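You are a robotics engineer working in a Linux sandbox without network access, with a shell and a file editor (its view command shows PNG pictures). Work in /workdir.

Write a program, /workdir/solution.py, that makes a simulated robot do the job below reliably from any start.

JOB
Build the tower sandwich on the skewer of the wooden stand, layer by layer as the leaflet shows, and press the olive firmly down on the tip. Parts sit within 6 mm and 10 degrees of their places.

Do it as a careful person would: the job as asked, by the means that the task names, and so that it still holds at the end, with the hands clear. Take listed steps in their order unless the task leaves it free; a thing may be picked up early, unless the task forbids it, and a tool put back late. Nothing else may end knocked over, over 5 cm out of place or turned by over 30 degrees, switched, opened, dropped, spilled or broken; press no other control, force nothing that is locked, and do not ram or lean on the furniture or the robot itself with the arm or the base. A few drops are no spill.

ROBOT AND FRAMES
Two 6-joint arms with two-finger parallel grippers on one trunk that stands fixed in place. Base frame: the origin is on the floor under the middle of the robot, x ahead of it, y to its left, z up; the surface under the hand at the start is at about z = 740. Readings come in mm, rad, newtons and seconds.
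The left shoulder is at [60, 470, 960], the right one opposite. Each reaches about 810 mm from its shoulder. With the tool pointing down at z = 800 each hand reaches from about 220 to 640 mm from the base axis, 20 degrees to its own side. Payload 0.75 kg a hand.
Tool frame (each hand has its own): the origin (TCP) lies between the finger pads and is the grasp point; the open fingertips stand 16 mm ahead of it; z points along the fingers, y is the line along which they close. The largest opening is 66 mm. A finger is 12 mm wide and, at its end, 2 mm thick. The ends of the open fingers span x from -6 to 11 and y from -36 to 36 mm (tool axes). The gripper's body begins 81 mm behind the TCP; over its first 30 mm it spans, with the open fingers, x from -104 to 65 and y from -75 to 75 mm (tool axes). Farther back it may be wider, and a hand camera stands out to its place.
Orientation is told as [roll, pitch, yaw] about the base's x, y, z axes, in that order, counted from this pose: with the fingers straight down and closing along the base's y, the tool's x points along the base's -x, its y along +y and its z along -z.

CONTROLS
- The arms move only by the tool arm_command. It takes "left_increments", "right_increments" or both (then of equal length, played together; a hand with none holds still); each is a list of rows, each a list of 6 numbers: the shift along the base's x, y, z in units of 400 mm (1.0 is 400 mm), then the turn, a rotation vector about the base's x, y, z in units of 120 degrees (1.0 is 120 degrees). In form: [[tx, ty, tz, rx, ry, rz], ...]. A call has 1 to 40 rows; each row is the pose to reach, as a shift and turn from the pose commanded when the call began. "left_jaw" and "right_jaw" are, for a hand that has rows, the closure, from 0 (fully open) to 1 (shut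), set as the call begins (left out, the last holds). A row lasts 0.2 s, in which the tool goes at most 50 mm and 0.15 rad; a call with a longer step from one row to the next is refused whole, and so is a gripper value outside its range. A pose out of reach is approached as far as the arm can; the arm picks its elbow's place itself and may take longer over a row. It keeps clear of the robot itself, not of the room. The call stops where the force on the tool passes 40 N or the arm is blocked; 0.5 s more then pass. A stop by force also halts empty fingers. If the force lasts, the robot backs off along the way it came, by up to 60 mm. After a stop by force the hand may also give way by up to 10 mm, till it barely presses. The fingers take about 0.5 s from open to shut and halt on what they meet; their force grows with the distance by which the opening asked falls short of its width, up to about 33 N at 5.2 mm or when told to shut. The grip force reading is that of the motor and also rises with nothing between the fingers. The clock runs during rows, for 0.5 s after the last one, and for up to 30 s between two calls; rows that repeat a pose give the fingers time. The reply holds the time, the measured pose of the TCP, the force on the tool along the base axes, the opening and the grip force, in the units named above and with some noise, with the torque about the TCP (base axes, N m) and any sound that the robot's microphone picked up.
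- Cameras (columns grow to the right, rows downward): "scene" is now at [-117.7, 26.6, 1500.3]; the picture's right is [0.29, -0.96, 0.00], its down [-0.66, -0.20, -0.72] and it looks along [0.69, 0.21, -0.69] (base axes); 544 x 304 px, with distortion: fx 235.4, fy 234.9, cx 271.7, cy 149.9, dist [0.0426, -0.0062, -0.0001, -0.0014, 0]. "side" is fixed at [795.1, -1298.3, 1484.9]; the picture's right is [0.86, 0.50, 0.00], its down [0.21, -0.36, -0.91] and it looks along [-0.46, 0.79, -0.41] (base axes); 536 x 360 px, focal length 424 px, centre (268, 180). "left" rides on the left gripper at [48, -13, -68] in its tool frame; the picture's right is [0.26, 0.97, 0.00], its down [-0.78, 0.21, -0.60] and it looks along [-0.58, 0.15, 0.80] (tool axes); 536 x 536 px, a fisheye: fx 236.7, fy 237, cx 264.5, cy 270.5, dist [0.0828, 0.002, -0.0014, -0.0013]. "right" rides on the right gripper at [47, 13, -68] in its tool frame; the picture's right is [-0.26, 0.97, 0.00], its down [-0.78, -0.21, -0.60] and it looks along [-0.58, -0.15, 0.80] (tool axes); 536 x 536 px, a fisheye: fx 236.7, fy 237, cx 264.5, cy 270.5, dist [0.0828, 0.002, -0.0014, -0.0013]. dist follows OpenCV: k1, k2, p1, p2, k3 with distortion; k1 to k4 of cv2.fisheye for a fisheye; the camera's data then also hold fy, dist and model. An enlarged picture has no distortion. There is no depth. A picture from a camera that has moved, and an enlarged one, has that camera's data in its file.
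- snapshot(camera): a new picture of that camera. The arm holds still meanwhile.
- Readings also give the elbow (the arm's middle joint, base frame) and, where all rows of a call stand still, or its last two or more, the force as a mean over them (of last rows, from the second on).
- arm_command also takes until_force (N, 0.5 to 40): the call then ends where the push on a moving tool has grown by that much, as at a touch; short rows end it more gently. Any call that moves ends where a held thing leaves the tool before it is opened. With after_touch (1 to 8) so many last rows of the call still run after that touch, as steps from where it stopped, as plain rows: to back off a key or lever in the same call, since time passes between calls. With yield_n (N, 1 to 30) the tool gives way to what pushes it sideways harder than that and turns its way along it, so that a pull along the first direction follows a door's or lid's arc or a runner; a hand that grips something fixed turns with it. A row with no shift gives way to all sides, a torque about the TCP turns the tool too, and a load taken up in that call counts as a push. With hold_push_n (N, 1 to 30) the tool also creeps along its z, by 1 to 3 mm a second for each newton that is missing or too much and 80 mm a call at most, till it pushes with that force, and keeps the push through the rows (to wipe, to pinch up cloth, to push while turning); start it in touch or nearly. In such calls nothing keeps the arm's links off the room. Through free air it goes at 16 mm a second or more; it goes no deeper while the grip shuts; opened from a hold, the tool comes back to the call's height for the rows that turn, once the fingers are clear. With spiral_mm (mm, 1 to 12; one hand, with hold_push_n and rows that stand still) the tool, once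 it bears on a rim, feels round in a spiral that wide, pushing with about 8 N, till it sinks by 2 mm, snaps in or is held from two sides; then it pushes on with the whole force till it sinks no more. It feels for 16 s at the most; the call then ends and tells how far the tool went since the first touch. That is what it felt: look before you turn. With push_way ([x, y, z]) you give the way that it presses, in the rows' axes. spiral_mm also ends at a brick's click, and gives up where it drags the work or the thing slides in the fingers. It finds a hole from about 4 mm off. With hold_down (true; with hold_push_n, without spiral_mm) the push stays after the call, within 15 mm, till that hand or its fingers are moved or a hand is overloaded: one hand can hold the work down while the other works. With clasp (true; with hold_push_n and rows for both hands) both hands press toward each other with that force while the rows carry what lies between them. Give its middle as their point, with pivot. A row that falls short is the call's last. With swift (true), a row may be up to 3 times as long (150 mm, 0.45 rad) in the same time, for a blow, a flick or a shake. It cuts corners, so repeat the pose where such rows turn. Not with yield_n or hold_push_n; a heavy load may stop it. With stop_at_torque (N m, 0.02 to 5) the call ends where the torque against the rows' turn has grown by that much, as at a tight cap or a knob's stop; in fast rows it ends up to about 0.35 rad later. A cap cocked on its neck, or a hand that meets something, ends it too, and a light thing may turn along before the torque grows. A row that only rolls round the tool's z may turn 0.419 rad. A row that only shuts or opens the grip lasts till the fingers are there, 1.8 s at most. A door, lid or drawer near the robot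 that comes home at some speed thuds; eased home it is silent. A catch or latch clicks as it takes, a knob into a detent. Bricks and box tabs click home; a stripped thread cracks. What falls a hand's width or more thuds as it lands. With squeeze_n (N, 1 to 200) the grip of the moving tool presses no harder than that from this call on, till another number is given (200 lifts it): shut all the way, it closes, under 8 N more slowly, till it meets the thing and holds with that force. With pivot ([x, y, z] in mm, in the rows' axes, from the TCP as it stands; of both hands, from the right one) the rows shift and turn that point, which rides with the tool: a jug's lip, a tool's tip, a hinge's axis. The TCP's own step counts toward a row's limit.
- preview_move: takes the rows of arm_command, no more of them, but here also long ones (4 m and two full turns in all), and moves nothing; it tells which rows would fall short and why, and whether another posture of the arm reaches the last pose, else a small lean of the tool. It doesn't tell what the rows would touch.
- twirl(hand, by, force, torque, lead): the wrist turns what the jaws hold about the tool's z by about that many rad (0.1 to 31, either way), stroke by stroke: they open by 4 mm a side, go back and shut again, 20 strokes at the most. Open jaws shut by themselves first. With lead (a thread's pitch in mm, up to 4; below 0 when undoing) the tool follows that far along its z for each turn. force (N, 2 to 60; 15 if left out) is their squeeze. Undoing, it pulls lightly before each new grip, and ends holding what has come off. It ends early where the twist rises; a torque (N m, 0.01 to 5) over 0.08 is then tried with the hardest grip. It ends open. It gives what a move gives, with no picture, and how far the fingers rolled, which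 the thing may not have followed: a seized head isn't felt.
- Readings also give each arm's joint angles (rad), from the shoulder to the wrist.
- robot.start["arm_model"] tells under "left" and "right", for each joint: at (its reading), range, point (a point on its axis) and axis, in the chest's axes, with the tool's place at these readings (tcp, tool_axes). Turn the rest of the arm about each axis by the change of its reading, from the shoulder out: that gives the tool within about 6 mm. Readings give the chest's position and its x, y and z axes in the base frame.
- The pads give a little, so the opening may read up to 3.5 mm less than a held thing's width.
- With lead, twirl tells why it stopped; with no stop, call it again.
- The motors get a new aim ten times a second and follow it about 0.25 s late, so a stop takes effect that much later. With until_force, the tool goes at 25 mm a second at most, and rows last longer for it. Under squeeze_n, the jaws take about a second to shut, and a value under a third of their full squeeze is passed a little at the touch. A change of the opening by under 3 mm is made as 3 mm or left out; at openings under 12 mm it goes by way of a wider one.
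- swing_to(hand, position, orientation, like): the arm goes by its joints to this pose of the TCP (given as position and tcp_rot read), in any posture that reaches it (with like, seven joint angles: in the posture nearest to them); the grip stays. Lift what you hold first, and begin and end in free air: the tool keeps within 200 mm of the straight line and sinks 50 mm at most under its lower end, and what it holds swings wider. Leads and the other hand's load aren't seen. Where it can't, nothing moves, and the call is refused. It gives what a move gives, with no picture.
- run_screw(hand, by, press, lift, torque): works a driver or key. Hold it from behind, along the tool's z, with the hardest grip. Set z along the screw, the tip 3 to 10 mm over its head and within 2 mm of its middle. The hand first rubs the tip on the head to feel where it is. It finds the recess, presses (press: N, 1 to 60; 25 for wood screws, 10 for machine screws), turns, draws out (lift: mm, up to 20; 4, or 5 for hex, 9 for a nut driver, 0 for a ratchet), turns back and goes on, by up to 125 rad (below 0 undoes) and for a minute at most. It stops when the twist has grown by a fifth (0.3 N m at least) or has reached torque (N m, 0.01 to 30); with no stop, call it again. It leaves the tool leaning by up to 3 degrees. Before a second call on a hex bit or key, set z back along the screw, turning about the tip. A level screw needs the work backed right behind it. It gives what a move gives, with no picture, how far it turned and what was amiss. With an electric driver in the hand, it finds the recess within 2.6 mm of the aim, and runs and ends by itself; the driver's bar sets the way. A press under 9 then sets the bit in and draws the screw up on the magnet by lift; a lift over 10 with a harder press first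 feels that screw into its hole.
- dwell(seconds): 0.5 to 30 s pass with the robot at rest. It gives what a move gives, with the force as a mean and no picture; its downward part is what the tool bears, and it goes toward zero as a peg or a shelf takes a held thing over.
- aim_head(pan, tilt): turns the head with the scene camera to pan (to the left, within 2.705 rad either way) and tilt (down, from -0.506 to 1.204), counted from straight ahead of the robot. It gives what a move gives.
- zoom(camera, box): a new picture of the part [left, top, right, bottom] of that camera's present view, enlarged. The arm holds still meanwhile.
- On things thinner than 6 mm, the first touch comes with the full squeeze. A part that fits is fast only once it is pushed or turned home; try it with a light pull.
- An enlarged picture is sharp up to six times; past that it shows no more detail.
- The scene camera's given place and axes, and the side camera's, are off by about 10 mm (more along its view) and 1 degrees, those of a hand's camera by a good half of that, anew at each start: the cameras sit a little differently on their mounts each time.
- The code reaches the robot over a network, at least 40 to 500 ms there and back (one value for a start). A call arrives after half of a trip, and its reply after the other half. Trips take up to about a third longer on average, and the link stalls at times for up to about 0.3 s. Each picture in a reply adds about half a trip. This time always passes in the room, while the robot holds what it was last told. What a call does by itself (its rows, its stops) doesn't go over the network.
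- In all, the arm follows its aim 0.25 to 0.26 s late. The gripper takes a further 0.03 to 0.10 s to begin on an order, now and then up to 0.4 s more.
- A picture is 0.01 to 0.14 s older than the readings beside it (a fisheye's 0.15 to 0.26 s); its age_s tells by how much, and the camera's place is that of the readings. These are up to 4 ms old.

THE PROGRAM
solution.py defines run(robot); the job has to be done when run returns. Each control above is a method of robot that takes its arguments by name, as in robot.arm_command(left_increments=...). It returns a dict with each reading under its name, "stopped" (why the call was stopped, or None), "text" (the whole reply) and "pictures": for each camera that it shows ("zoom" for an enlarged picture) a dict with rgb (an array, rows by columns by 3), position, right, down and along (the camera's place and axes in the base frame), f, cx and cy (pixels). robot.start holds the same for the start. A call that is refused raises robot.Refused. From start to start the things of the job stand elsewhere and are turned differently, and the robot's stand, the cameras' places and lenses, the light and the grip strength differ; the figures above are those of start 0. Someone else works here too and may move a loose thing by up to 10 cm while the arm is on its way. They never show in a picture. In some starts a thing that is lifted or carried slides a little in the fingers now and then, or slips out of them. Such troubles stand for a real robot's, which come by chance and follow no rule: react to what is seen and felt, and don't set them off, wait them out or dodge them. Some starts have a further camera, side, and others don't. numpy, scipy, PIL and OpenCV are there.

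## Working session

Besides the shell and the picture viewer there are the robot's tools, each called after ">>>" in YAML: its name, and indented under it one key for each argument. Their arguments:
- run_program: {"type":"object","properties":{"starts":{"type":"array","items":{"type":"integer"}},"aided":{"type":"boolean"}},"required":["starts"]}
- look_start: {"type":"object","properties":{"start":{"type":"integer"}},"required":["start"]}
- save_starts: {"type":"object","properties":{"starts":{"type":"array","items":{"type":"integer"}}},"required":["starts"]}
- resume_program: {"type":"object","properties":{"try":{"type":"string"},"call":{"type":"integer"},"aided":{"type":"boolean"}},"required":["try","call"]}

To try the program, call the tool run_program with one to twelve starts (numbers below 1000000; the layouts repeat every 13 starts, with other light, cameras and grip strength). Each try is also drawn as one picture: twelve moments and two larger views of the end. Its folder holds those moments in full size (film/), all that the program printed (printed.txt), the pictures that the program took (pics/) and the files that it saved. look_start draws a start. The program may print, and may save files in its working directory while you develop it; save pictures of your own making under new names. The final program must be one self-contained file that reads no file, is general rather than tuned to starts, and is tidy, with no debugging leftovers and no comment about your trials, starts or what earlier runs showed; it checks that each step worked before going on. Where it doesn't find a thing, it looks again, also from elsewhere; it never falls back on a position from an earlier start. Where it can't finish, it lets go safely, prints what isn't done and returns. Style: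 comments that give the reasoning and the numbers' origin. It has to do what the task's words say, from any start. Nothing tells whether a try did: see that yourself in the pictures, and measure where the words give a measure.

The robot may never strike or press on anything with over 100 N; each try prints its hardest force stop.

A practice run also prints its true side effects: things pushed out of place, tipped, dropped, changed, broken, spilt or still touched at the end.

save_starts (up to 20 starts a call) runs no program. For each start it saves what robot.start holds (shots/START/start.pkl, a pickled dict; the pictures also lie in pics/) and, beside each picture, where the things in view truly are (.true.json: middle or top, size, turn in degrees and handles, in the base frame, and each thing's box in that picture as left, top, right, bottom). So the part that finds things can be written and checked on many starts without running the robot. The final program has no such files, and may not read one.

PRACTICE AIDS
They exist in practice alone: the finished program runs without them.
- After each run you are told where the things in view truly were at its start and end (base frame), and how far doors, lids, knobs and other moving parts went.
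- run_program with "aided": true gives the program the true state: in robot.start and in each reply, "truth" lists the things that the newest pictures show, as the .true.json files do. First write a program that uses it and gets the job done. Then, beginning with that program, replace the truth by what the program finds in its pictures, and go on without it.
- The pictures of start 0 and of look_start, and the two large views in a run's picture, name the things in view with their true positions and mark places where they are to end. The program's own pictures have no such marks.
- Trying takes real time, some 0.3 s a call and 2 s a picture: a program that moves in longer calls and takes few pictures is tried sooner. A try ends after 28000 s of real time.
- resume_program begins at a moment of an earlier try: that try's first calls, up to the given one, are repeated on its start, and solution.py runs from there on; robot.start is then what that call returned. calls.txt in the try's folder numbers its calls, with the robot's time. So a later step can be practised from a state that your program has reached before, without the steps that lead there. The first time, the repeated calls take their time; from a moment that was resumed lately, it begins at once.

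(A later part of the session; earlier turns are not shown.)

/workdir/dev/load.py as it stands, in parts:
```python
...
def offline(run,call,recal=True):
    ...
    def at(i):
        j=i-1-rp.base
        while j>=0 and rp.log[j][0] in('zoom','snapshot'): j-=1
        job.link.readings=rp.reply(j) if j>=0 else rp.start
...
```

```bash
cd /workdir && cat dev/parts/pa_job*
```

```text
# ---------------------------------------------------------------- the job

SQUEEZE = 5  # N; soft food keeps a dent from about 7 N on
ATTEMPTS = 12  # for each layer
SETBACKS = (Trouble, ValueError, IndexError, cv2.error)  # the last three where a picture makes no sense
# At this lean the fingers' lower edge, which slants by 23 degrees, lies level. PAD is the point on
# it, 12 mm from the tip, with which the olive is pressed: shut, the fingers are 14 mm wide there.
PRESSING_LEAN, PAD = -1.17, np.array([-6.9, 0, 4.6])


class Job:
    def __init__(self, robot):
        self.link = Link(robot)
        self.arms = [Arm(self.link, "left"), Arm(self.link, "right")]
        self.scene_error = np.zeros(6)
        self.table = Table()
        self.sought = Counter()  # the pieces that the hand cameras have last sought in vain
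        self.moves = Counter()  # how often each kind has been moved before its turn
        self.jammed = False  # whether the olive has withstood a full press
        self.draw = np.random.default_rng(0).uniform

    @property
    def snapped(self):
        return "snap" in self.link.sounds

    # Looking

    def parking(self, arm):
        """Before its own shoulder and high up, a hand hides nothing of the table."""
        return pose(leaning(0, 0.3), (300, arm.sign * 520, 1120))

    def park(self, arm, boxes):
        if np.linalg.norm(gap(arm.tool, self.parking(arm))[:3]) > 40:
            arm.travel(self.parking(arm), boxes, rest=0)

    def clear_view(self, pan):
        """Lift the hands over skewer and leaflet, wherever those are, park, and face the table."""
        for arm in self.arms:
            way_up = arm.line(arm.tool, shifted(arm.tool, UP * max(1090 - arm.tool[2, 3], 0)), 15)
            arm.follow(way_up[arm.slack(way_up) > 0.05], rest=0)  # as far as it reaches
        for arm in self.arms:
            arm.travel(self.parking(arm), [Box(500, 100, 0, 400, 700, 0, TIP_Z + 20)], rest=0)
        eye = np.array(self.link.robot.start["pictures"]["scene"]["position"])
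        ahead = np.array([470, np.mean(WORK_Y), BOARD_Z]) - eye
        self.link.command("aim_head", pan=pan, tilt=float(np.arctan2(-ahead[2], ahead[0])))
        self.link.command("dwell", seconds=0.5)

    def overview(self):
        """The table, stitched from six enlarged parts of the scene camera's view."""
        wide = self.link.picture("scene")
        tiles = []
        xs, ys = np.array([WORK_X[0], 480, WORK_X[1]]), np.linspace(*WORK_Y, 4)
        for i in range(2):
            for j in range(3):
                corners = wide.project([(x, y, BOARD_Z) for x in xs[i:i + 2] for y in ys[j:j + 2]])
                low = np.maximum(corners.min(axis=0) - 3, 0)
                high = np.minimum(corners.max(axis=0) + 3, wide.size)
                tiles.append(self.link.picture("scene", np.r_[low, high]))
        mosaic = stitch(wide, tiles)
        mosaic.frame = nudged(mosaic.given, self.scene_error)
        stamp(mosaic)  # DEV
        return mosaic

    def survey(self):
        for arm in self.arms:
            self.park(arm, self.table.boxes())
        snap(self)  # DEV
        self.table.read(self.overview(), [arm.held.kind for arm in self.holders()])

    def search(self):
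        """Seek the missing pieces with the hand cameras: round the stand, then all over the table."""
        table = self.table
        everywhere = np.mgrid[260:800:90, -450:700:90, BOARD_Z:BOARD_Z + 1].reshape(3, -1).T
        for marks, count in ((ring(120, count=10)[0] + [*table.stand, BOARD_Z], 3), (everywhere, 6)):
            for arm in self.arms:
                for tool in viewpoints(arm, marks, table.wide_berth(), count, self.draw):
                    if table.missing():
                        arm.travel(tool, table.wide_berth(), margin=40, opening=WIDEST)
                        picture = arm.look()
                        table.add_pieces(picture, 110, table.not_wood(picture))
                self.park(arm, table.wide_berth())
        self.sought = table.missing()

    def prepare(self, attempt):
        """Find the things, and calibrate arms and cameras on the pieces' holes. Each attempt
        looks with the head turned another way, and with the hands from other places."""
        self.clear_view(pan=(0.0, 0.15, -0.1)[attempt % 3])
        mosaic, table = self.overview(), Table()
        table.read(mosaic)
        self.table = table
        marked = [p for p in table.pieces if p.blob.hole is not None and p.tilt < 0.7]
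        if len(marked) < 6:
            raise Trouble("too few of the pieces are to be seen")
        views = [[], []]
        for close in (False, True):
            marks, boxes = np.array([top_of(piece) for piece in marked]), table.wide_berth()
            for arm, pictures in zip(self.arms, views):
                for tool in viewpoints(arm, marks, boxes, 12, self.draw, close):
                    arm.travel(tool, boxes, margin=30 if close else 50)
                    pictures.append(only_holes(arm.look()))
                self.park(arm, boxes)
            self.scene_error, agreeing = calibrate(self.arms, views, mosaic, marked)
            if min(agreeing) < 25:  # each gives two figures, and an arm has 21 unknowns
                raise Trouble("the cameras don't agree on where the pieces are")
            table = Table()
            table.read(self.overview())
            self.table = table
            note("agreeing", *agreeing)  # DEV
        note("board", np.array(table.board), np.array(table.leaflet[:1]))  # DEV
        for a in self.arms: note(np.round(np.where(Arm.SPREAD < 0.5, 1000, 1) * a.errors, 1))  # DEV

    def way_to_move(self, pieces):
        """A grip or else a shove for the first of these pieces that can be got to a better spot."""
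        for piece in pieces:
            tries = self.moves[piece.kind]
            if tries < ATTEMPTS / 2:  # the other half is left for the layer itself
                moves = [Planner(self.arms, self.table, piece.kind).relay([piece]),
                         cheapest(shoves_for(self.arms, piece, self.table))]
                moves = [move for move in moves if move.cost < NO_GRIP.cost]
                if moves:  # on the wood a piece is hard to make out, so there both are tried by turns
                    self.moves[piece.kind] += 1
                    return moves[tries % len(moves) if self.table.bears(piece) else 0]
        return NO_GRIP

    def choose(self):
        """Which piece to take or push next, and how."""
        table, kind = self.table, RECIPE[self.table.built]
        pieces = [piece for piece in table.pieces if piece.kind is kind]
        move = self.way_to_move(hemmed_in(self.arms, table))
        if move is NO_GRIP:
            planner = Planner(self.arms, table, kind)
            move = planner.relay(pieces, planner.direct(pieces))
        if move.cost >= NO_GRIP.cost and pieces:  # the stand or its neighbours may be in the way
            apart = {piece: np.linalg.norm(piece.middle - pieces[0].middle) for piece in table.pieces}
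            near = [piece for piece in sorted(apart, key=apart.get) if apart[piece] < 100]
            move = self.way_to_move(near)
        if move.cost >= NO_GRIP.cost:  # they may have been seen badly, so they are sought anew
            table.pieces = [piece for piece in table.pieces if piece not in pieces]
            raise Trouble(f"no {kind.name} lies where it can be gripped")
        if isinstance(move, Shove): note("SHOVE", str(move.piece), move.arm.side, move.shift, "cost %.1f" % move.cost, move.tool[:3, 2], move.tool[:3, 3])  # DEV
        else: note("LAYER", table.built + 1, str(move.piece), "tilt %.2f" % move.piece.tilt, move.arm.side, "lean", move.lean, "cost %.1f" % move.cost, "heading %.0f" % np.degrees(heading_of(move.frame)), "RELAY" * move.relay)  # DEV
        return move

    # Picking up and setting down

    def locate(self, arm, piece):
        """The piece as the hand camera sees it. The overview's slanting look helps with the tilt."""
        for _ in range(3):
            picture = arm.look(piece.middle, piece.kind.width * 0.7 + 14)
            outlines = [outline_of(picture, piece, 12)]
            frame, misfit = explain(piece.kind, outlines, self.table.supports())
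            note("  locate", frame[:3, 3] - piece.middle, frame[:3, 2], "%.2f" % misfit)  # DEV
            if np.linalg.norm(frame[:3, 3] - piece.middle) < 6:
                break
            piece = Piece(piece.kind, frame)  # so far off, its outline may have been cut short
        if piece.blob:
            outlines.append(Outline(piece.blob, piece.middle))
            outlines[1].noise *= 2
            frame, misfit = explain(piece.kind, outlines, self.table.supports())
            note("    both", frame[:3, 3] - piece.middle, frame[:3, 2], "%.2f" % misfit)  # DEV
        if misfit > 1.8:
            raise Trouble(f"the {piece.kind.name} doesn't lie as it seemed to")
        if piece.kind is OLIVE and abs(frame[2, 2]) < 0.5:  # on its side: its top has no hole
            if (frame[:3, 2] @ outlines[0].axes[:, 2] < 0) != (outlines[0].hole is None):
                frame = frame @ pose(turn(0, np.pi))
        return Piece(piece.kind, frame, piece.blob)

    def take(self, grip):
        """Grip a piece and lift it."""
        arm, piece, kind, table = grip.arm, grip.piece, grip.piece.kind, self.table
        hand = hand_on(kind, grip.lean)
        for _ in range(3):
            arm.travel(raised(grip.frame @ hand, HOVER), table.boxes(), opening=opening_for(kind))
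            table.pieces.remove(piece)  # if it isn't found here, it has to be sought anew
            piece = self.locate(arm, piece)
            table.pieces.append(piece)
            grips = grips_on(arm, piece, grip.lean, table, grip.relay)
            if not grips:
                raise Trouble(f"the {kind.name} can't be gripped as planned")
            grip = min(grips, key=lambda other: other.cost + 20 * np.linalg.norm(
                gap(arm.tool, other.frame @ hand)[3:]))
            step = gap(arm.tool, raised(grip.frame @ hand, HOVER))
            if np.linalg.norm(step[:2]) < 10 and np.linalg.norm(step[3:]) < 0.25:
                break
        arm.glide(raised(grip.frame @ hand, piece.surface[:, 2].max() - piece.middle[2] + 10), rest=1)
        try:
            arm.settle(grip.frame @ hand, level=1.5, stride=6)
            note("  at grip", gap(grip.frame @ hand, arm.tool) * [1, 1, 1, 57.3, 57.3, 57.3])  # DEV
            arm.follow([], rest=5, opening=0, squeeze_n=SQUEEZE)
            frame = np.linalg.inv(arm.tool) @ grip.frame
            frame[1, 3] = 0  # the jaws have centred it, and turned it square to themselves
            frame[:3, :3] = from_rotvec(np.cross(frame[:3, 1], [0, 1, 0])) @ frame[:3, :3]
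            arm.held = Piece(kind, frame)
            self.check_grip(arm, grip.relay)
        except Trouble:
            self.leave(arm, kind)
            raise
        table.pieces.remove(piece)
        arm.glide(raised(arm.tool, HOVER), rest=0)
        self.check_grip(arm, grip.relay)

    def check_grip(self, arm, relay=False):
        """Soft food gives by an eighth in the grip, and the pads by a little more."""
        kind, width = arm.held.kind, arm.reading("width")
        sizes = [kind.width] + [kind.height] * (relay and is_stout(kind))
        if not 0.75 * min(sizes) - 2 < width < max(sizes) + 4:
            raise Trouble(f"the {kind.name} isn't in the fingers as it should be")

    def measure_held(self, arm, swing=False):
        """Find the held piece's hole, as it may have slid; returns by how much it has."""
        self.check_grip(arm)
        held, tool = arm.held, arm.tool
        picture = arm.look((tool @ held.frame)[:3, 3], 20)
        picture.frame = np.linalg.inv(tool) @ picture.frame
        squash = min((arm.reading("width") + 1) / held.kind.width, 1)
        if held.kind is OLIVE:
            found, clarity = sight_outline(picture, held, squash, 8)
        else:
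            found, clarity = sight_hole(picture, held, squash, 11)
        swung, sure = found, 0
        if swing and held.kind is not OLIVE:
            swung, sure = sight_swing(picture, found, squash)
        note("  held", (np.linalg.inv(held.frame) @ found.frame)[:2, 3], "%.2f" % clarity, "swing %.1f %.2f" % (np.degrees(to_rotvec((np.linalg.inv(held.frame) @ swung.frame)[:3, :3])[1]), sure), "width", arm.reading("width"), arm.reading("gripper_force"))  # DEV
        if clarity < 0.38:
            raise Trouble(f"the {held.kind.name} sits awry in the fingers")
        arm.held = swung if sure > 0.56 else found
        return np.linalg.norm(found.middle - held.middle)

    def leave(self, arm, kind):
        """Open the fingers round a piece that lies on the table, and lift them off it."""
        arm.held = None
        arm.follow([], rest=2, opening=opening_for(kind))
        arm.glide(raised(arm.tool, HOVER), rest=0)

    def set_down(self, arm):
        """Lay the held piece level on a free spot of the board."""
        kind, table = arm.held.kind, self.table
        table.awaited = False
        hand = np.linalg.inv(arm.held.frame)
        # A little higher, if the fingertips would touch the board first.
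        hand = shifted(hand, UP * max(0.5, 2.5 - kind.height / 2 - place(hand, FINGERTIP)[:, 2].min()))
        frame = Planner(self.arms, table, kind).staging(arm, hand)[1]
        if frame is None:
            raise Trouble(f"there is no room to set the {kind.name} down")
        note("  set down at", frame[:3, 3], "%.0f" % np.degrees(heading_of(frame)))  # DEV
        arm.travel(raised(frame @ hand, HOVER), table.boxes(), rest=1)
        try:
            arm.glide(raised(frame @ hand, 10), rest=1)
            arm.settle(frame @ hand, level=3, stride=4)
        finally:  # if it has slid, it meets the board sooner
            table.pieces.append(Piece(kind, frame))
            self.leave(arm, kind)

    def shove(self, arm, piece, tool, shift):
        """Push a piece along with the shut fingertips. The next overview shows where it went."""
        arm.travel(raised(tool, HOVER), self.table.boxes(), opening=0, squeeze_n=SQUEEZE)
        self.table.pieces.remove(piece)
        try:
            arm.settle(raised(tool, 25), level=2, height=3, stride=6)
            for share in (0, 1 / 3, 2 / 3, 1):  # in parts, to keep the soft arm at its height
                arm.settle(shifted(tool, share * shift), level=2, stride=4)
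                note("  shove", gap(shifted(tool, share * shift), arm.tool)[:3], arm.reading("force"))  # DEV
        finally:
            arm.glide(raised(arm.tool, HOVER), rest=0)

    # Threading

    def aim(self, arm):
        """Bring the held piece's hole over the tip. Returns the tool's pose as a function of the
        height of the piece's middle."""
        kind, table = arm.held.kind, self.table
        cost, heading = Planner(self.arms, table, kind).threading(arm, np.linalg.inv(arm.held.frame))
        if cost == np.inf:
            raise Trouble(f"the {kind.name} sits awry in the fingers")
        skewer, over = table.stand, TIP_Z + kind.height / 2

        def tool_at(level):
            return upright(*skewer, level, heading) @ np.linalg.inv(arm.held.frame)

        arm.travel(shifted(tool_at(over + 22), sighting_shift(arm, heading)), table.boxes())
        skewer, clarity = sight_tip(arm.look(np.r_[skewer, TIP_Z - 8], 25), skewer, 4.5)
        note("  tip", skewer - table.stand, "%.2f" % clarity, "heading %.0f cost %.1f" % (np.degrees(heading), cost))  # DEV
        if clarity < 0.27:  # what chance edges reach
            raise Trouble("the skewer's tip isn't where it should be")
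        # The overview has the tip to 2 mm, so a faint sighting only counts in part.
        skewer = table.stand + (skewer - table.stand) * min((clarity - 0.2) / 0.25, 1)
        table.awaited = True
        arm.glide(tool_at(over + 20), rest=1)
        for _ in range(3):
            slid = self.measure_held(arm)
            arm.settle(tool_at(over + 6), height=4, stride=6)
            if slid < 1.5:
                return tool_at
        raise Trouble(f"the {kind.name} keeps sliding in the fingers")

    def thread(self, arm):
        """Take the held piece down the skewer and leave it on the layer below."""
        kind = arm.held.kind
        tool_at = self.aim(arm)
        end = Planner(self.arms, self.table, kind).release_level(np.linalg.inv(arm.held.frame))
        level = TIP_Z - 10 + kind.height / 2
        try:
            arm.settle(tool_at(level), level=4, height=4, stride=4)
            note("  through", gap(tool_at(level), arm.tool)[:3])  # DEV
            # Had it met the tip beside the hole, it would have been pushed aside in the fingers.
            if self.measure_held(arm) > 3:
                raise Trouble(f"the {kind.name} has missed the tip")
        except Trouble:
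            arm.glide(shifted(arm.tool, 45 * UP), stride=6)
            raise
        try:
            for level in np.linspace(level, end + 6, max(int((level - end + 54) / 60), 0) + 1)[1:]:
                arm.glide(tool_at(level), stride=10, rest=1)
            arm.settle(tool_at(end), level=2.5, height=2.5, stride=3, rest=2)
            note("  down", gap(tool_at(end), arm.tool)[:3], arm.reading("force"), arm.reading("width"))  # DEV
        finally:  # wherever the way down ends, the piece slides on by itself
            arm.held = None
            arm.follow([], rest=2, opening=opening_for(kind))
            # Straight up at first: drawing back, the soft arm dips and would brush the layers.
            arm.glide(shifted(arm.tool, 12 * UP), stride=4, rest=1)
            arm.glide(arm.tool @ pose(position=-45 * UP), rest=1)
        arm.look(np.r_[self.table.stand, end], 40)  # DEV

    def press(self):
        """Press on the olive's flat top with the side of the shut fingers till it snaps home."""
        table = self.table
        axes = leaning(np.radians(np.arange(0, 360, 5)), PRESSING_LEAN)
        tools = pose(axes, np.r_[table.stand, UNDERSIDES[-1] + OLIVE.height] - axes @ PAD)
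        paths = np.stack([raised(tools, height) for height in (35, 0, -8)], axis=1)
        costs = np.array([path_costs(arm, paths, [table.board] + table.tower()[:-1], table.loose(), 1)
                          for arm in self.arms])
        if costs.min() == np.inf:
            raise Trouble("no hand can reach the top of the olive")
        # Of the ways that cost alike, the one with the most room in the joints.
        costs -= 0.1 * np.array([arm.slack(arm.angles_for(tools)) for arm in self.arms])
        side, way = np.unravel_index(costs.argmin(), costs.shape)
        arm, tool = self.arms[side], tools[way]
        note("PRESS", arm.side, way * 5, "%.2f" % costs.min())  # DEV
        arm.travel(raised(tool, 35), table.boxes(), opening=0, squeeze_n=SQUEEZE)
        arm.settle(raised(tool, 5), level=1.5, height=2.5, stride=6)
        # It snaps at about 12 N, where up to 18 are read. A hand 9 mm lower has missed it.
        pushed = 0
        while not (self.snapped or self.jammed) and pushed < 50 and gap(tool, arm.tool)[2] > -9:
            pushed += 2.5
            self.jammed = bool(arm.push(2.5)) or arm.reading("mean force")[2] > 25
            note("  press", gap(tool, arm.tool)[:3], arm.reading("force"))  # DEV
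        arm.push(-pushed)
        arm.follow(arm.line(arm.tool, raised(arm.tool, 60), 8))
        if not self.snapped:
            raise Trouble("the olive hasn't snapped home")

    def take_off(self):
        """Lift off a piece that has jammed aslant on the tip, so that it can be put on afresh."""
        table, self.jammed = self.table.grown(min(self.table.built, len(RECIPE) - 1)), False
        kind = RECIPE[table.built]
        planner = Planner(self.arms, table, kind)
        if not planner.ways:
            raise Trouble(f"no hand can reach the {kind.name}")
        arm, lean = min(planner.ways, key=lambda way: planner.ways[way] + abs(way[1] - BEST_LEAN))
        hand = hand_on(kind, lean)
        tool = upright(*table.stand, TIP_Z + 1, planner.threading(arm, hand)[1]) @ hand
        note("TAKE OFF", kind.name, arm.side, lean)  # DEV
        arm.travel(raised(tool, HOVER), table.boxes(), opening=opening_for(kind))
        arm.glide(raised(tool, 22), rest=1)
        arm.settle(tool, level=1.5, stride=6)
        arm.follow([], rest=5, opening=0, squeeze_n=SQUEEZE)
        arm.held = Piece(kind, np.linalg.inv(hand))
        arm.glide(raised(tool, HOVER), stride=4)

    # The whole job

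    def holders(self):
        """The arms that still hold a piece. Where it has slipped out, the fingers have shut."""
        for arm in self.arms:
            if arm.reading("width") < 5:
                arm.held = None
        return [arm for arm in self.arms if arm.held]

    def add_layer(self):
        """Thread the next piece, or first move one that lies badly."""
        table, kind = self.table, RECIPE[self.table.built]
        if table.missing() - self.sought or all(piece.kind is not kind for piece in table.pieces):
            self.search()
        move, table.awaited = self.choose(), False
        if isinstance(move, Shove):
            self.shove(move.arm, move.piece, move.tool, move.shift)
        elif move.relay:
            self.take(move)
            self.set_down(move.arm)
        else:
            self.take(move)
            self.measure_held(move.arm, swing=True)
            self.thread(move.arm)
            for arm in self.arms:
                arm.mishaps = []

    def advance(self):
        """Look at the table, and do what is then to be done next. Returns whether all is done."""
        self.survey()
        complete = self.table.built == len(RECIPE)
        if self.holders():  # after a mishap, it is laid down and taken afresh
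            self.set_down(self.holders()[0])
        elif complete and self.snapped:
            return True
        elif self.table.perched or (complete and self.jammed):
            self.take_off()
        elif complete:
            self.press()
        else:
            self.add_layer()
        return False

    def build(self):
        """Work till all is done, or till one layer has used up its attempts."""
        attempts, prepared = Counter(), False
        while attempts[self.table.built] < ATTEMPTS:
            attempts[self.table.built] += 1
            try:
                if not prepared:
                    self.prepare(attempts[0] - 1)
                    prepared = True
                if self.advance():
                    return True
            except SETBACKS as trouble:
                trace()  # DEV
                print(f"Layer {min(self.table.built + 1, len(RECIPE))}: {trouble}.")
                for arm in self.arms:
                    arm.mishaps.append(arm.tool)
        return False

    def give_up(self):
        """Lay down what is held, and take the hands away."""
        try:
            for arm in self.holders():
                self.set_down(arm)
            for arm in self.arms if self.table.board else []:
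                self.park(arm, self.table.boxes())
        except SETBACKS as trouble:
            print(f"The hands aren't clear: {trouble}.")


def run(robot):
    job = Job(robot)
    if job.build():
        print("All layers are on the skewer, and the olive has snapped home.")
        return
    job.give_up()
    left = [kind.name for kind in RECIPE[job.table.built:]]
    print("Not done:", ", ".join(left + ["pressing the olive down"]) + ".")
```

```bash
cd /workdir && cat dev/parts/p8_scene* dev/parts/p9_plan*
```

```text
# ---------------------------------------------------------------- what is where

def upright(x, y, z, heading=0.0):
    return pose(turn(2, heading), (x, y, z))


def cover(picture, piece, scale=1.0):
    """Mask of a piece in a picture, made smaller or larger about its middle."""
    return silhouette(picture, piece.middle + scale * (piece.surface - piece.middle))


class Table:
    """What is known of the things on the table."""

    def __init__(self):
        self.stand = None  # x, y of the skewer
        self.grain = 0.0  # heading of the stand's wood grain, to which the squares are laid
        self.board = None
        self.leaflet = []
        self.pieces = []  # those that lie about
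        self.held = Counter()  # the kinds that were in the hands at the last overview
        self.built = 0  # how many layers are on the skewer
        self.awaited = False  # whether the next layer has been brought over the tip
        self.perched = False  # whether it has stuck there
        self.view = None  # the last overview with everything accounted for, and nothing on the disc

    def layer(self, number):
        """A layer of the recipe in its place."""
        kind = RECIPE[number]
        return Piece(kind, upright(*self.stand, UNDERSIDES[number] + kind.height / 2, self.grain))

    def grown(self, built):
        """The table as it will be with so many layers."""
        later = copy(self)
        later.built = built
        return later

    def missing(self):
        return Counter(RECIPE[self.built:]) - Counter(piece.kind for piece in self.pieces) - self.held

    def tower(self):
        """Posts for the stand's disc and for each layer, however that is turned."""
        return [post(*self.stand, PLATE.width / 2, PLATE_TOP)] + [
            post(*self.stand, np.linalg.norm(vertices(kind)[:, :2], axis=1).max(), foot + kind.height)
            for kind, foot in zip(RECIPE[:self.built], UNDERSIDES)]

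    def bears(self, piece):
        """Whether a piece has fallen on the stand's disc."""
        return np.linalg.norm(piece.middle[:2] - self.stand) < PLATE.width / 2

    def loose(self, without=None):
        return self.leaflet + [box_around(piece) for piece in self.pieces if piece is not without]

    def supports(self):
        """What a piece can lie or lean on: table, board, disc, the lowest layers, and other pieces."""
        level = [self.layer(n) for n in range(min(self.built, 3))] + self.pieces
        return ([Box(0, 0, 0, 2000, 2000, 0, TABLE_Z), self.board, self.tower()[0]]
                + [box_around(piece) for piece in level if piece.tilt < 0.15])

    def things(self, without=None):
        # The skewer counts thicker than it is, as a knock at its tip would topple the stand.
        return self.loose(without) + self.tower() + [post(*self.stand, 7, TIP_Z + 5)]

    def boxes(self):
        return [self.board] + self.things()

    def wide_berth(self):
        """The boxes for a long round without an overview, in which the stand may be moved."""
        return self.boxes() + [post(*self.stand, 100, TIP_Z)]

    def shades(self, picture):
        """Masks of the stand's disc and of the layers in a picture, with 2 mm to spare."""
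        masks = []
        for box, foot in zip(self.tower(), [BOARD_Z, *UNDERSIDES]):
            rims = np.r_[ring(box.corner + 2, foot)[0], ring(box.corner + 2, box.top + 2)[0]]
            masks.append(silhouette(picture, rims + [*self.stand, 0]))
        return masks[0], np.any([masks[0] & False] + masks[1:], axis=0)

    def find_stand(self, mosaic):
        """The stand's disc is by far the broadest patch of colour."""
        depth = ndimage.distance_transform_edt(ndimage.binary_fill_holes(mosaic.vivid))
        if depth.max() < 55:
            raise Trouble("the stand isn't to be seen")
        deepest = np.unravel_index(depth.argmax(), depth.shape)[::-1]
        middle = mosaic.on_level(deepest, PLATE_TOP - PLATE.height / 2)[0]
        near = silhouette(mosaic, ring(PLATE.width / 2 + 22)[0] + middle)
        disc = max(find_blobs(mosaic, mosaic.vivid & near), key=lambda blob: blob.area)
        self.stand = fit_pose(PLATE, upright(*middle), [Outline(disc, middle)],
                              [20, 20, 0.1, 1e-3, 1e-3, 1e-3])[0][:2, 3]

    def count_layers(self, mosaic, changed):
        """A piece that was brought over the tip has arrived if the hand is empty and the layer's place
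        has taken on its colour. Even on a layer much like it, four fifths of that place change."""
        self.built = min(self.built, len(RECIPE) - 1)  # the olive alone can come off again
        layer = self.layer(self.built)

        def shows(piece):
            patch = Blob(mosaic, np.s_[0:, 0:], cover(mosaic, piece, 0.75))
            note("  grown?" if piece is layer else "  perched?", "%.2f %.1f" % (changed[patch.mask].mean(), patch.colour_cost(layer.kind, mosaic.white)), patch.hsv / [1, 1, mosaic.white])  # DEV
            return changed[patch.mask].mean() > 0.6 and patch.colour_cost(piece.kind, mosaic.white) < 15

        gone = self.awaited and self.missing()[layer.kind] > 0
        arrived = gone and shows(layer)
        self.perched = gone and not arrived and shows(Piece(layer.kind, upright(*self.stand, TIP_Z)))
        self.built += int(arrived)
        self.awaited &= not arrived or layer.kind is OLIVE

    def not_wood(self, picture):
        """Mask of what lies on the stand's disc. Gloss and shadow leave the wood's hue within
        3 degrees; toast, the most alike of what the tower can hide, is 7 degrees from it."""
        disc, layers = self.shades(picture)
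        wood = disc & ~layers & picture.vivid
        hue = Blob(picture, np.s_[0:, 0:], wood).hsv[0] if wood.any() else 0
        return ndimage.binary_opening(disc & (picture.hue_apart(hue) > 4), np.ones((5, 5)))

    def add_pieces(self, picture, least, strange):
        """Find the missing pieces among the patches of colour that no known thing explains.
        What is `strange` on a known thing is a piece that has fallen on it."""
        known, layers = self.shades(picture)
        for piece in self.pieces:
            known |= cover(picture, piece, 1.15)
        blobs = []
        for blob in find_blobs(picture, picture.vivid & ~layers & (~known | strange), least):
            spot = picture.on_level(blob.middle, TABLE_Z)[0]
            if (WORK_X[0] < spot[0] < WORK_X[1] and WORK_Y[0] < spot[1] < WORK_Y[1]
                    and not (self.leaflet and sideways(self.leaflet[:1], spot)[0] < 0)):
                blobs.append(blob)
        found = identify(blobs, list(self.missing().elements()), picture.white, self.supports())
        if len(found) < 5: [note("  found", str(p), "tilt %.2f" % p.tilt) for p in found]  # DEV
        self.pieces += found

    def read(self, mosaic, held=()):
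        """Bring everything up to date from an overview; `held` are the kinds in the hands."""
        before = self.stand
        self.find_stand(mosaic)
        if before is None:
            self.board = find_board(mosaic, self.stand)
            self.leaflet = find_leaflet(mosaic, find_blobs(mosaic, least=200))
            self.view = mosaic
        disc, layers = self.shades(mosaic)
        if before is None or np.linalg.norm(self.stand - before) > 3:
            self.grain = grain_of(mosaic, self.stand, layers)
        changed = mosaic.changes(self.view)
        bared = changed & self.view.vivid & ~mosaic.vivid

        def has_gone(piece):  # what the tower hides is taken to lie where it was last seen
            patch = cover(mosaic, piece) & ~disc & ~layers
            return max(changed[patch].sum() / 0.6, bared[patch].sum() / 0.1) > patch.sum() + 20

        self.held = Counter(held)
        self.pieces = [piece for piece in self.pieces if not has_gone(piece)]
        self.count_layers(mosaic, changed)
        self.add_pieces(mosaic, 200, ndimage.binary_opening(changed, np.ones((5, 5))))
        if not (self.missing() or any(map(self.bears, self.pieces))) and self.built < len(RECIPE):
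            self.view = mosaic
        note("table", self.built, self.stand, "%.1f" % np.degrees(self.grain), len(self.pieces), [k.name for k in self.missing().elements()])  # DEV


# ---------------------------------------------------------------- planning

# Setting a piece down and taking it again is worth a skew of 0.2 rad or a gap of only 2 mm.
DETOUR = 6


def cheapest(entries):
    return min(entries, key=lambda entry: entry.cost, default=NO_GRIP)


def sighting_shift(arm, heading):
    """With the piece so far aside, the hand camera sees the tip past it and the fingers."""
    return turn(2, heading) @ np.array([60, 45 * arm.sign, 0])


def carrying_grips(arms, piece, table):
    """For each arm and lean, the best grip with which a piece can be moved."""
    leans = CARRYING_LEANS + FLAT_LEANS * is_stout(piece.kind)
    return (cheapest(grips_on(arm, piece, lean, table, relay=True)) for lean in leans for arm in arms)


def hemmed_in(arms, table):
    """The pieces that lie on the stand, or that the growing tower would make much harder to grip."""
    yield from filter(table.bears, table.pieces)
    for piece in table.pieces:
        later = table.grown(max(n for n, kind in enumerate(RECIPE) if kind is piece.kind))
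        later.pieces = []
        if all(grip.cost > DETOUR for grip in carrying_grips(arms, piece, later)):
            now, then = (cheapest(carrying_grips(arms, piece, t)).cost for t in (table, later))
            if then > min(now + 3, NO_GRIP.cost - 1):
                yield piece


# A way to push a piece aside: the tool's pose behind it, and the shift from there.
Shove = namedtuple("Shove", "cost piece arm tool shift")


def shoves_for(arms, piece, table):
    """Ways to push a piece away from the stand with the shut fingertips. Close behind the disc no
    finger fits between the two, and no arm is long enough to grip from beyond. A slice that stands
    on its edge is pushed high up on its face, so that it falls over."""
    away, on_edge = piece.middle[:2] - table.stand, piece.tilt > 1 and not is_stout(piece.kind)
    if np.linalg.norm(away) > PLATE.width / 2 + piece.kind.width / 2 + 50 and not on_edge:
        return
    level = piece.surface[:, 2].max() - 10 if on_edge else piece.surface[:, 2].min() + 4
    others = table.things(piece)
    ground, skewer = [table.board] + table.tower(), others[-1:]
    # The fingers point at most square to the push, or they would ride up on the piece.
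    leans, skews = (grid.ravel() for grid in np.meshgrid(CARRYING_LEANS + FLAT_LEANS[:1],
                                                         np.radians(np.arange(-90, 91, 15))))
    for slant in np.radians(np.arange(-75, 76, 15)):
        heading = np.arctan2(away[1], away[0]) + slant
        ahead = turn(2, heading)[:, 0]
        if clearance(others, piece.surface + 35 * ahead + 2 * UP, 0, table=False) < 1:
            continue
        axes = leaning(heading + skews + np.pi * (leans < 0), leans)
        behind = piece.middle + ahead * (((piece.surface - piece.middle) @ ahead).min() - 10)
        tips = axes @ FINGERTIP.T
        tools = pose(axes, np.c_[behind[:2] - tips.mean(axis=2)[:, :2], level - tips[:, 2].min(axis=1)])
        down = np.stack([raised(tools, height) for height in (HOVER, 27, 12, 0)], axis=1)
        along = np.stack([pose(position=ahead * length + UP * height) @ tools
                          for length, height in ((15, 0), (30, 0), (45, 0), (45, HOVER))], axis=1)
        for arm in arms:
            costs = (2 * slant ** 2 + skews ** 2 + 20 * on_edge * (1 - abs(piece.axis @ ahead))
                     + path_costs(arm, down, ground, table.loose() + skewer, 1)
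                     + path_costs(arm, along, ground, table.loose(piece) + skewer, 1))
            yield Shove(costs.min(), piece, arm, tools[costs.argmin()], 45 * ahead)


class Planner:
    """Plans the way of a piece onto the skewer, with the tower as it will be at that kind's turn."""

    def __init__(self, arms, table, kind):
        self.arms, self.kind, self.now = arms, kind, table
        self.table = table.grown(RECIPE.index(kind, table.built))

    def release_level(self, hand):
        """Height of the piece's middle when it is let go. The layers turn at the lightest touch, and
        the hand's height is only good to 4 mm, so piece and fingertips stay that far over them.
        The olive needs all the hold that the tip can give it."""
        fingertips, spare = place(hand, FINGERTIP)[:, 2].min(), 1 if self.kind is OLIVE else 4
        return UNDERSIDES[self.table.built] + spare + max(self.kind.height / 2, 2 - fingertips)

    def threading(self, arm, hand):
        """Cost and heading of the best way down the skewer, for a hand placed so on the piece."""
        table, kind = self.table, self.kind
        headings = np.radians(np.arange(-180, 180, 2.0))
        if is_square(kind):  # the leaflet shows the squares' sides in line
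            askew = (headings - table.grain + np.pi / 4) % (np.pi / 2) - np.pi / 4
            in_line = np.abs(askew) < 0.07  # 4 of the 10 degrees that are allowed
            headings, handicaps = headings[in_line], (askew[in_line] / 0.03) ** 2
        else:
            headings, handicaps = headings[::2], 0
        levels = np.linspace(TIP_Z + 22 + kind.height / 2, self.release_level(hand), 10)
        paths = pose(turn(2, headings[:, None] + 0 * levels), np.c_[[table.stand] * 10, levels]) @ hand
        aside = pose(paths[:, 0, :3, :3], paths[:, 0, :3, 3] + sighting_shift(arm, headings))
        paths = np.concatenate([aside[:, None], paths, paths[:, -1:] @ pose(position=-45 * UP)], axis=1)
        ground, things = [table.board] + table.tower(), table.loose() + [post(*table.stand, 2.5, TIP_Z)]
        costs = handicaps + path_costs(arm, paths, ground, things, opening_for(kind))
        return costs.min(), headings[np.argmin(costs)]

    @cached_property
    def ways(self):
        """The arms and leans with which the piece can be threaded, and their costs."""
        costs = {(arm, lean): self.threading(arm, hand_on(self.kind, lean))[0]
                 for arm in self.arms for lean in THREADING_LEANS + FLAT_LEANS * is_stout(self.kind)}
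        return {way: cost for way, cost in costs.items() if cost < np.inf}

    def staging(self, arm, hand, without=None):
        """Cost and pose of the best free spot on the board on which this hand can set the piece
        down level, and from which it can then be threaded."""
        kind, board, things = self.kind, self.table.board, self.table.things(without)
        ranked = sorted(self.ways, key=lambda way: -self.ways[way] - 4 * abs(way[1] - BEST_LEAN))
        takers = dict(ranked)  # each arm with its best lean
        xs, ys = np.arange(-board.half_x, board.half_x, 25) + board.x, np.arange(-300, 500, 25)
        spots = np.stack(np.meshgrid(xs, ys, [BOARD_Z + kind.height / 2]), -1).reshape(-1, 3)
        room = np.minimum(sideways(things, spots).min(axis=1), -sideways([board], spots)[:, 0] + 10)
        room -= 0.7 * kind.width
        headings = np.arange(36) * np.pi / 18
        # A square can be taken again by any of its sides, a round piece anyhow.
        alike = 9 if is_square(kind) else 1
        best = (np.inf, None)
        near = np.linalg.norm(spots[:, :2] - [400, self.table.stand[1]], axis=1)
        for index in [i for i in np.argsort(near - 6 * np.minimum(room, 25)) if room[i] > 6][:60]:
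            frames = pose(turn(2, headings), spots[index])
            costs = reach_costs(arm, kind, frames @ hand, [board], things)
            if costs.min() < best[0]:
                taking = np.min([reach_costs(taker, kind, frames @ hand_on(kind, lean), [board], things)
                                 for taker, lean in takers.items()] + [np.full(36, 100)], axis=0)
                costs += np.tile(taking.reshape(-1, alike).min(axis=0), 36 // alike)
                costs += max(25 - room[index], 0) / 10
                if costs.min() < best[0]:
                    best = (costs.min(), frames[np.argmin(costs)])
            if best[0] < 0.5:
                break
        return best

    def direct(self, pieces):
        """The best grip with which one of these pieces can be taken straight to the skewer. One that
        lies on its side is rather stood up first, as it may come to sit askew in the fingers."""
        return cheapest(grip._replace(cost=grip.cost + cost + 3 * DETOUR * (piece.tilt > 1))
                        for (arm, lean), cost in self.ways.items()
                        for piece in pieces for grip in grips_on(arm, piece, lean, self.now))

    def relay(self, pieces, best=NO_GRIP):
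        """The best grip with which one of them can be moved to a better spot, if it beats `best`."""
        grips = [grip for piece in pieces for grip in carrying_grips(self.arms, piece, self.now)]
        for grip in sorted(grips, key=lambda grip: grip.cost):
            if grip.cost + DETOUR < best.cost:
                cost = self.staging(grip.arm, hand_on(self.kind, grip.lean), grip.piece)[0]
                best = cheapest([best, grip._replace(cost=grip.cost + DETOUR + cost)])
        return best
```

```bash
cd /workdir && ls runs/052_start1001 && ls runs/052_start1001/pics | wc -l && ls runs/052_start1001/film && sed -n 1,5p runs/052_start1001/calls.txt | cut -c1-220
```

```text
calls.txt
film
film.png
pics
printed.txt
solution.py
1292
00_0s.png
01_116s.png
02_340s.png
03_608s.png
04_843s.png
05_1090s.png
06_1442s.png
07_1631s.png
08_1892s.png
09_2142s.png
10_2589s.png
11_3034s.png
1 2.5 s arm_command
2 4.6 s arm_command
3 8.1 s arm_command
4 11.5 s arm_command
5 12.8 s aim_head
```

View /workdir/runs/052_start1001/film.png

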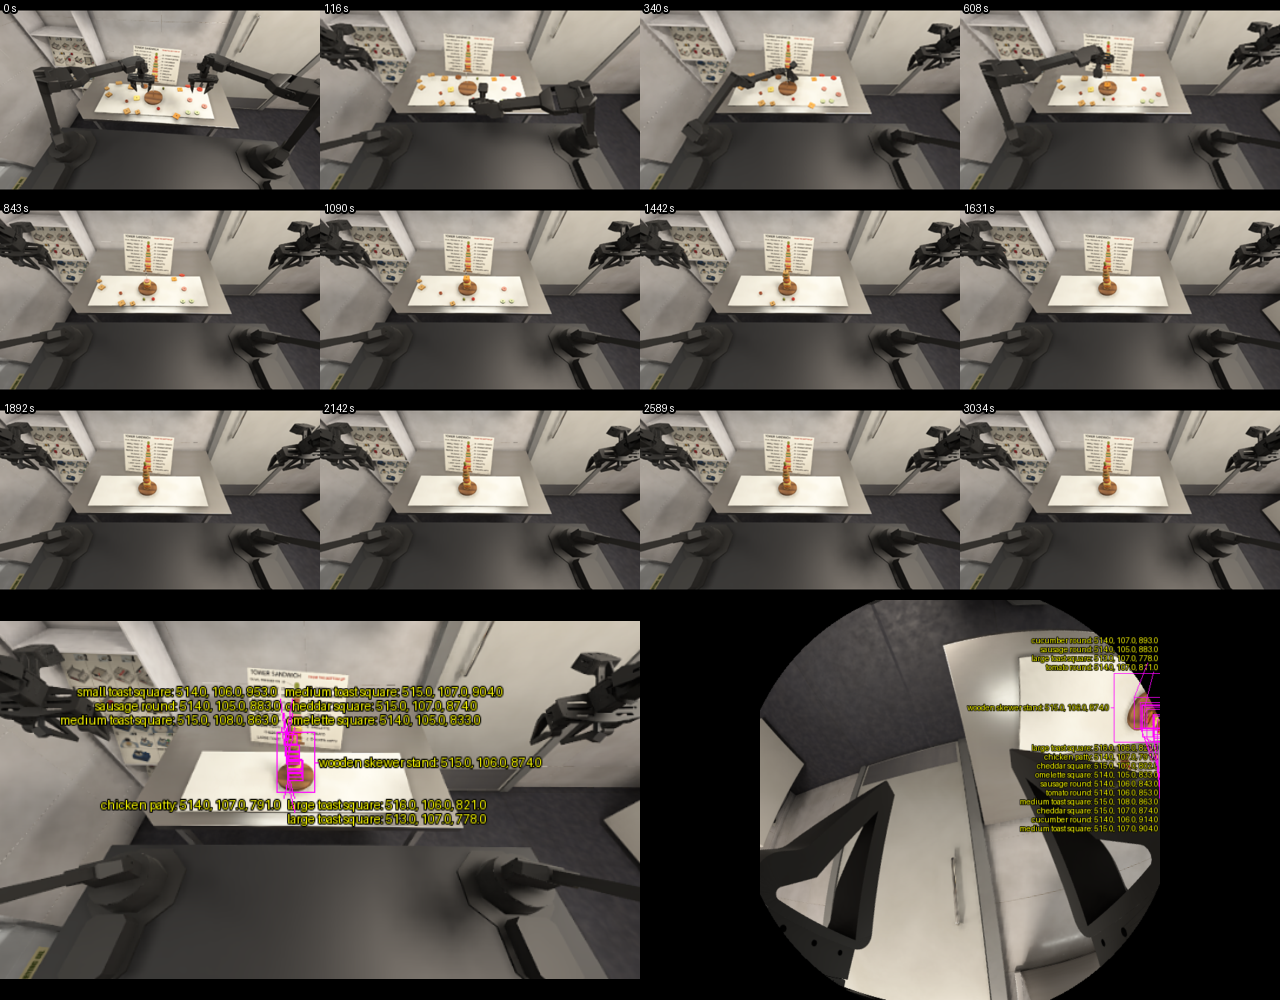

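```bash
cd /workdir && sed -n 150,330p runs/052_start1001/calls.txt | awk '{print $1,$2,$4}' | tr '\n' ';' | sed 's/arm_command/A/g; s/snapshot/S/g; s/zoom/Z/g'; echo; ls runs/052_start1001/pics | sed -n 1,400p | grep png | tr '\n' ' '; cat dev/t71.py; cat dev/load.py
```

```text
150 323.7 Z;151 324.1 Z;152 324.4 Z;153 333.0 A;154 333.2 Z;155 334.7 A;156 336.8 A;157 339.5 A;158 340.8 A;159 349.0 A;160 350.7 A;161 352.6 A;162 354.8 A;163 356.3 A;164 361.8 A;165 362.0 S;166 362.3 Z;167 362.7 Z;168 363.0 Z;169 363.3 Z;170 363.7 Z;171 364.0 Z;172 372.2 A;173 372.4 Z;174 373.9 A;175 376.2 A;176 379.1 A;177 380.6 A;178 380.8 Z;179 386.9 A;180 390.9 A;181 391.2 Z;182 393.2 A;183 393.5 Z;184 395.6 A;185 397.9 A;186 398.2 Z;187 400.5 A;188 402.6 A;189 404.7 A;190 406.8 A;191 408.5 A;192 409.9 A;193 411.6 A;194 413.3 A;195 417.9 A;196 418.1 S;197 418.4 Z;198 418.8 Z;199 419.1 Z;200 419.4 Z;201 419.8 Z;202 420.1 Z;203 427.5 A;204 427.7 Z;205 429.3 A;206 431.2 A;207 433.9 A;208 435.3 A;209 435.5 Z;210 442.4 A;211 449.9 A;212 450.1 Z;213 452.2 A;214 452.4 Z;215 454.5 A;216 456.0 A;217 458.3 A;218 458.5 Z;219 460.6 A;220 462.5 A;221 464.4 A;222 466.3 A;223 468.0 A;224 470.2 A;225 471.9 A;226 473.6 A;227 480.7 A;228 482.0 A;229 482.2 S;230 482.5 Z;231 482.9 Z;232 483.2 Z;233 483.5 Z;234 483.8 Z;235 484.2 Z;236 491.6 A;237 495.9 A;238 496.1 Z;239 497.8 A;240 499.7 A;241 502.6 A;242 503.9 A;243 504.1 Z;244 507.5 A;245 507.8 Z;246 510.1 A;247 510.3 Z;248 512.4 A;249 514.7 A;250 515.0 Z;251 517.1 A;252 519.1 A;253 521.0 A;254 522.9 A;255 524.6 A;256 526.7 A;257 528.5 A;258 530.2 A;259 537.2 A;260 538.7 A;261 538.9 S;262 539.2 Z;263 539.5 Z;264 539.9 Z;265 540.1 Z;266 540.5 Z;267 540.8 Z;268 548.6 A;269 550.1 A;270 550.3 Z;271 552.0 A;272 553.9 A;273 557.8 A;274 559.1 A;275 563.1 A;276 564.6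 A;277 566.8 A;278 568.0 A;279 569.6 A;280 575.6 A;281 576.7 A;282 577.0 S;283 577.2 Z;284 577.6 Z;285 577.9 Z;286 578.2 Z;287 578.6 Z;288 578.9 Z;289 587.7 A;290 591.0 A;291 591.2 Z;292 592.8 A;293 594.7 A;294 597.9 A;295 599.5 A;296 599.6 Z;297 602.9 A;298 603.1 Z;299 605.4 A;300 605.6 Z;301 607.9 A;302 610.2 A;303 610.4 Z;304 612.8 A;305 614.8 A;306 617.0 A;307 618.6 A;308 620.4 A;309 622.0 A;310 623.8 A;311 630.8 A;312 632.5 A;313 632.7 S;314 633.0 Z;315 633.3 Z;316 633.6 Z;317 634.0 Z;318 634.3 Z;319 634.6 Z;320 640.8 A;321 641.0 Z;322 642.6 A;323 644.5 A;324 647.5 A;325 648.9 A;326 649.1 Z;327 655.0 A;328 661.3 A;329 661.5 Z;330 663.7 A;
000_left.png 000_right.png 000_scene.png 000_side.png 009_scene.png 010_zoom.png 011_zoom.png 012_zoom.png 013_zoom.png 014_zoom.png 015_zoom.png 018_left.png 020_left.png 023_left.png 025_left.png 028_left.png 030_left.png 033_left.png 035_left.png 038_left.png 040_left.png 044_left.png 046_left.png 050_right.png 053_right.png 056_right.png 058_right.png 061_right.png 063_right.png 066_right.png 068_right.png 071_right.png 073_right.png 076_right.png 078_right.png 081_scene.png 082_zoom.png 083_zoom.png 084_zoom.png 085_zoom.png 086_zoom.png 087_zoom.png 090_left.png 092_left.png 094_left.png 097_left.png 099_left.png 1001_left.png 1003_left.png 1005_left.png 1007_left.png 1009_left.png 1013_right.png 1015_right.png 1017_right.png 1019_right.png 1021_right.png 1023_right.png 1025_scene.png 1026_zoom.png 1027_zoom.png 1028_zoom.png 1029_zoom.png 102_left.png 1030_zoom.png 1031_zoom.png 1033_left.png 1036_left.png 1038_left.png 1041_right.png 1043_right.png 1045_right.png 1048_left.png 104_left.png 1050_left.png 1052_left.png 1054_left.png 1056_left.png 1058_left.png 1061_right.png 1063_right.png 1066_right.png 1068_right.png 1070_right.png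 1072_right.png 1074_scene.png 1075_zoom.png 1076_zoom.png 1077_zoom.png 1078_zoom.png 1079_zoom.png 1080_zoom.png 1082_left.png 1084_left.png 1086_left.png 1089_right.png 108_left.png 1091_right.png 1093_right.png 1096_left.png 1098_left.png 1100_left.png 1102_left.png 1104_left.png 1107_left.png 1110_right.png 1112_right.png 1114_right.png 1117_right.png 1119_right.png 1121_right.png 1123_scene.png 1124_zoom.png 1125_zoom.png 1126_zoom.png 1127_zoom.png 1128_zoom.png 1129_zoom.png 112_left.png 1131_left.png 1133_left.png 1135_left.png 1138_right.png 1140_right.png 1142_right.png 1145_left.png 1147_left.png 114_left.png 1150_zoom.png 1152_scene.png 1153_zoom.png 1154_zoom.png 1155_zoom.png 1156_zoom.png 1157_zoom.png 1158_zoom.png 1160_left.png 1162_left.png 1164_left.png 1167_right.png 1169_right.png 1171_right.png 1174_left.png 1176_left.png 1178_left.png 117_left.png 1180_left.png 1182_left.png 1184_left.png 1187_right.png 1189_right.png 1191_right.png 1193_right.png 1195_right.png 1198_right.png 119_left.png 1200_scene.png 1201_zoom.png 1202_zoom.png 1203_zoom.png 1204_zoom.png 1205_zoom.png 1206_zoom.png 1208_left.png 1210_left.png 1212_left.png 1215_right.png 1217_right.png 1219_right.png 1222_left.png 1224_left.png 1226_left.png 1228_left.png 1231_left.png 1233_left.png 1236_right.png 1238_right.png 1240_right.png 1242_right.png 1244_right.png 1246_right.png 1248_scene.png 1249_zoom.png 124_right.png 1250_zoom.png 1251_zoom.png 1252_zoom.png 1253_zoom.png 1254_zoom.png 1256_left.png 1258_left.png 1260_left.png 1263_right.png 1265_right.png 1267_right.png 126_right.png 1270_left.png 1272_left.png 1274_left.png 1276_left.png # overview crops round the stand: t71.py run:call ...
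exec(open('/workdir/dev/load.py').read())
ims=[]
for a in sys.argv[1:]:
    run,c=a.split(':'); c=int(c); job=offline(run,c); m=job.mosaic(c-6)
    p=m.project([(*job.table.stand,BOARD_Z+70)])[0].astype(int)
    im=np.pad(m.rgb,((150,150),(150,150),(0,0)))[p[1]:p[1]+300,p[0]+25:p[0]+275].copy()
    im=cv2.resize(im,None,fx=1.5,fy=1.5,interpolation=cv2.INTER_CUBIC)
    cv2.putText(im,a[4:],(2,14),0,0.5,(0,0,255),2); ims.append(im)
save(np.hstack(ims))
import glob,pickle,sys,json,os,time
_src=''.join(open(f).read() for f in sorted(glob.glob('/workdir/dev/parts/p*.py')))
open('/tmp/joined.py','w').write(_src)
exec(compile(_src,'/tmp/joined.py','exec'))
np.set_printoptions(precision=2,suppress=True,linewidth=220)
def save(img,name='m'): cv2.imwrite(f'/workdir/dev/out/{name}.png',np.clip(img,0,255).astype(np.uint8)[...,::-1] if img.ndim==3 else np.clip(img,0,255).astype(np.uint8))
def truth(s):
    seen={}
    for f in glob.glob(f'/workdir/shots/{s%13}/pics/*.true.json'):
        for t in json.load(open(f))['things']: seen[(t['name'],tuple(t['centre']))]=t
    return list(seen.values())
class Replay:
    """serves the recorded replies in order"""
    class Refused(Exception): pass
    def __init__(s,run):
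        d=read_rec(run); s.start=d['start']; s.log=d['log']; s.i=0; s.base=d.get('base',0)
    def reply(s,i):
        r=dict(s.log[i][2])
        if r.get('pictures'): r['pictures']={k:dict(v,rgb=cv2.imdecode(v['rgb'],1)) for k,v in r['pictures'].items()}
        return r
    def __getattr__(s,name):
        def f(**kw):
            if s.i>=len(s.log): raise EOFError
            assert s.log[s.i][0]==name,(s.i,s.log[s.i][0],name)
            s.i+=1; return s.reply(s.i-1)
        return f
_r=open('/workdir/dev/rec.py').read(); exec(_r[_r.index('def restore'):_r.index('def resumed')])
def snap(job): pass
def stamp(m): pass
def trace(): import traceback; traceback.print_exc()
def offline(run,call,recal=True):
    """job in the state saved at or before a call; .pic(i) gives the calibrated picture of call i, .mosaic(i) the overview that starts at call i"""
    rp=Replay(run); job=Job(rp); job.rp=rp; st=pickle.load(open(f'/workdir/runs/{run}/state.pkl','rb'))['states']
    restore(job,([s for s in st if s['call']<=call] or st[:1])[-1])
    if recal and os.path.exists(f'/workdir/runs/{run}/recal.pkl'):
        es,job.scene_error=pickle.load(open(f'/workdir/runs/{run}/recal.pkl','rb'))
        for a,e in zip(job.arms,es): a.errors=e
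    def at(i):
        j=i-1-rp.base
        while j>=0 and rp.log[j][0] in('zoom','snapshot'): j-=1
        job.link.readings=rp.reply(j) if j>=0 else rp.start
    def pic(i):
        at(i); cam=rp.log[i-1-rp.base][1]['camera']; P=Picture(list(rp.reply(i-1-rp.base)['pictures'].values())[0],job.link.tints[cam])
        if cam!='scene': arm=job.arms[cam=='right']; P.angles=arm.angles; arm.relocate(P)
        return P
    def mosaic(i):
        m=stitch(pic(i),[pic(i+k) for k in range(1,7)]); m.frame=nudged(m.given,job.scene_error); return m
    job.at,job.pic,job.mosaic=at,pic,mosaic
    v=([s for s in st if s['call']<=call] or st[:1])[-1].get('view')
    if v: job.table.view=mosaic(v[1]) if v[0]==run else offline(v[0],0).mosaic(v[1]); job.table.view.frame=nudged(job.table.view.given,job.scene_error)
    at(call)
    return job
def sheet(ims,cols,size,name='m'):
    ims=[cv2.resize(np.asarray(i,np.float32),(size,size),interpolation=cv2.INTER_AREA) for i in ims]
    ims+=[ims[0]*0]*(-len(ims)%cols)
    save(np.vstack([np.hstack(ims[i:i+cols]) for i in range(0,len(ims),cols)]),name)
def poly(im,px,c): cv2.polylines(im,[(px*16).astype(np.int32)],True,c,1,cv2.LINE_8,4)
def note(*a): print(*a)
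NAMES={'large toast square':LARGE_TOAST,'medium toast square':MEDIUM_TOAST,'small toast square':SMALL_TOAST,'chicken patty':PATTY,'cheddar square':CHEDDAR,'tomato round':TOMATO,'omelette square':OMELETTE,'sausage round':SAUSAGE,'cucumber round':CUCUMBER}
def from_truth(s):
    class R: start=pickle.load(open(f'/workdir/shots/{s}/start.pkl','rb')); Refused=Exception
    job=Job(R)
    for t in truth(s):
        if 'stand' in t['name']: job.table.stand=np.array(t['centre'][:2]); job.table.grain=np.radians(t['yaw'])
        elif t['name'] in NAMES: job.table.pieces.append(Piece(NAMES[t['name']],upright(*t['centre'],np.radians(t['yaw']))))
    job.table.board=Box(457,90,0,159,438,0,BOARD_Z)
    return job

def heading_of(frame): return np.arctan2(frame[1, 0], frame[0, 0])
```

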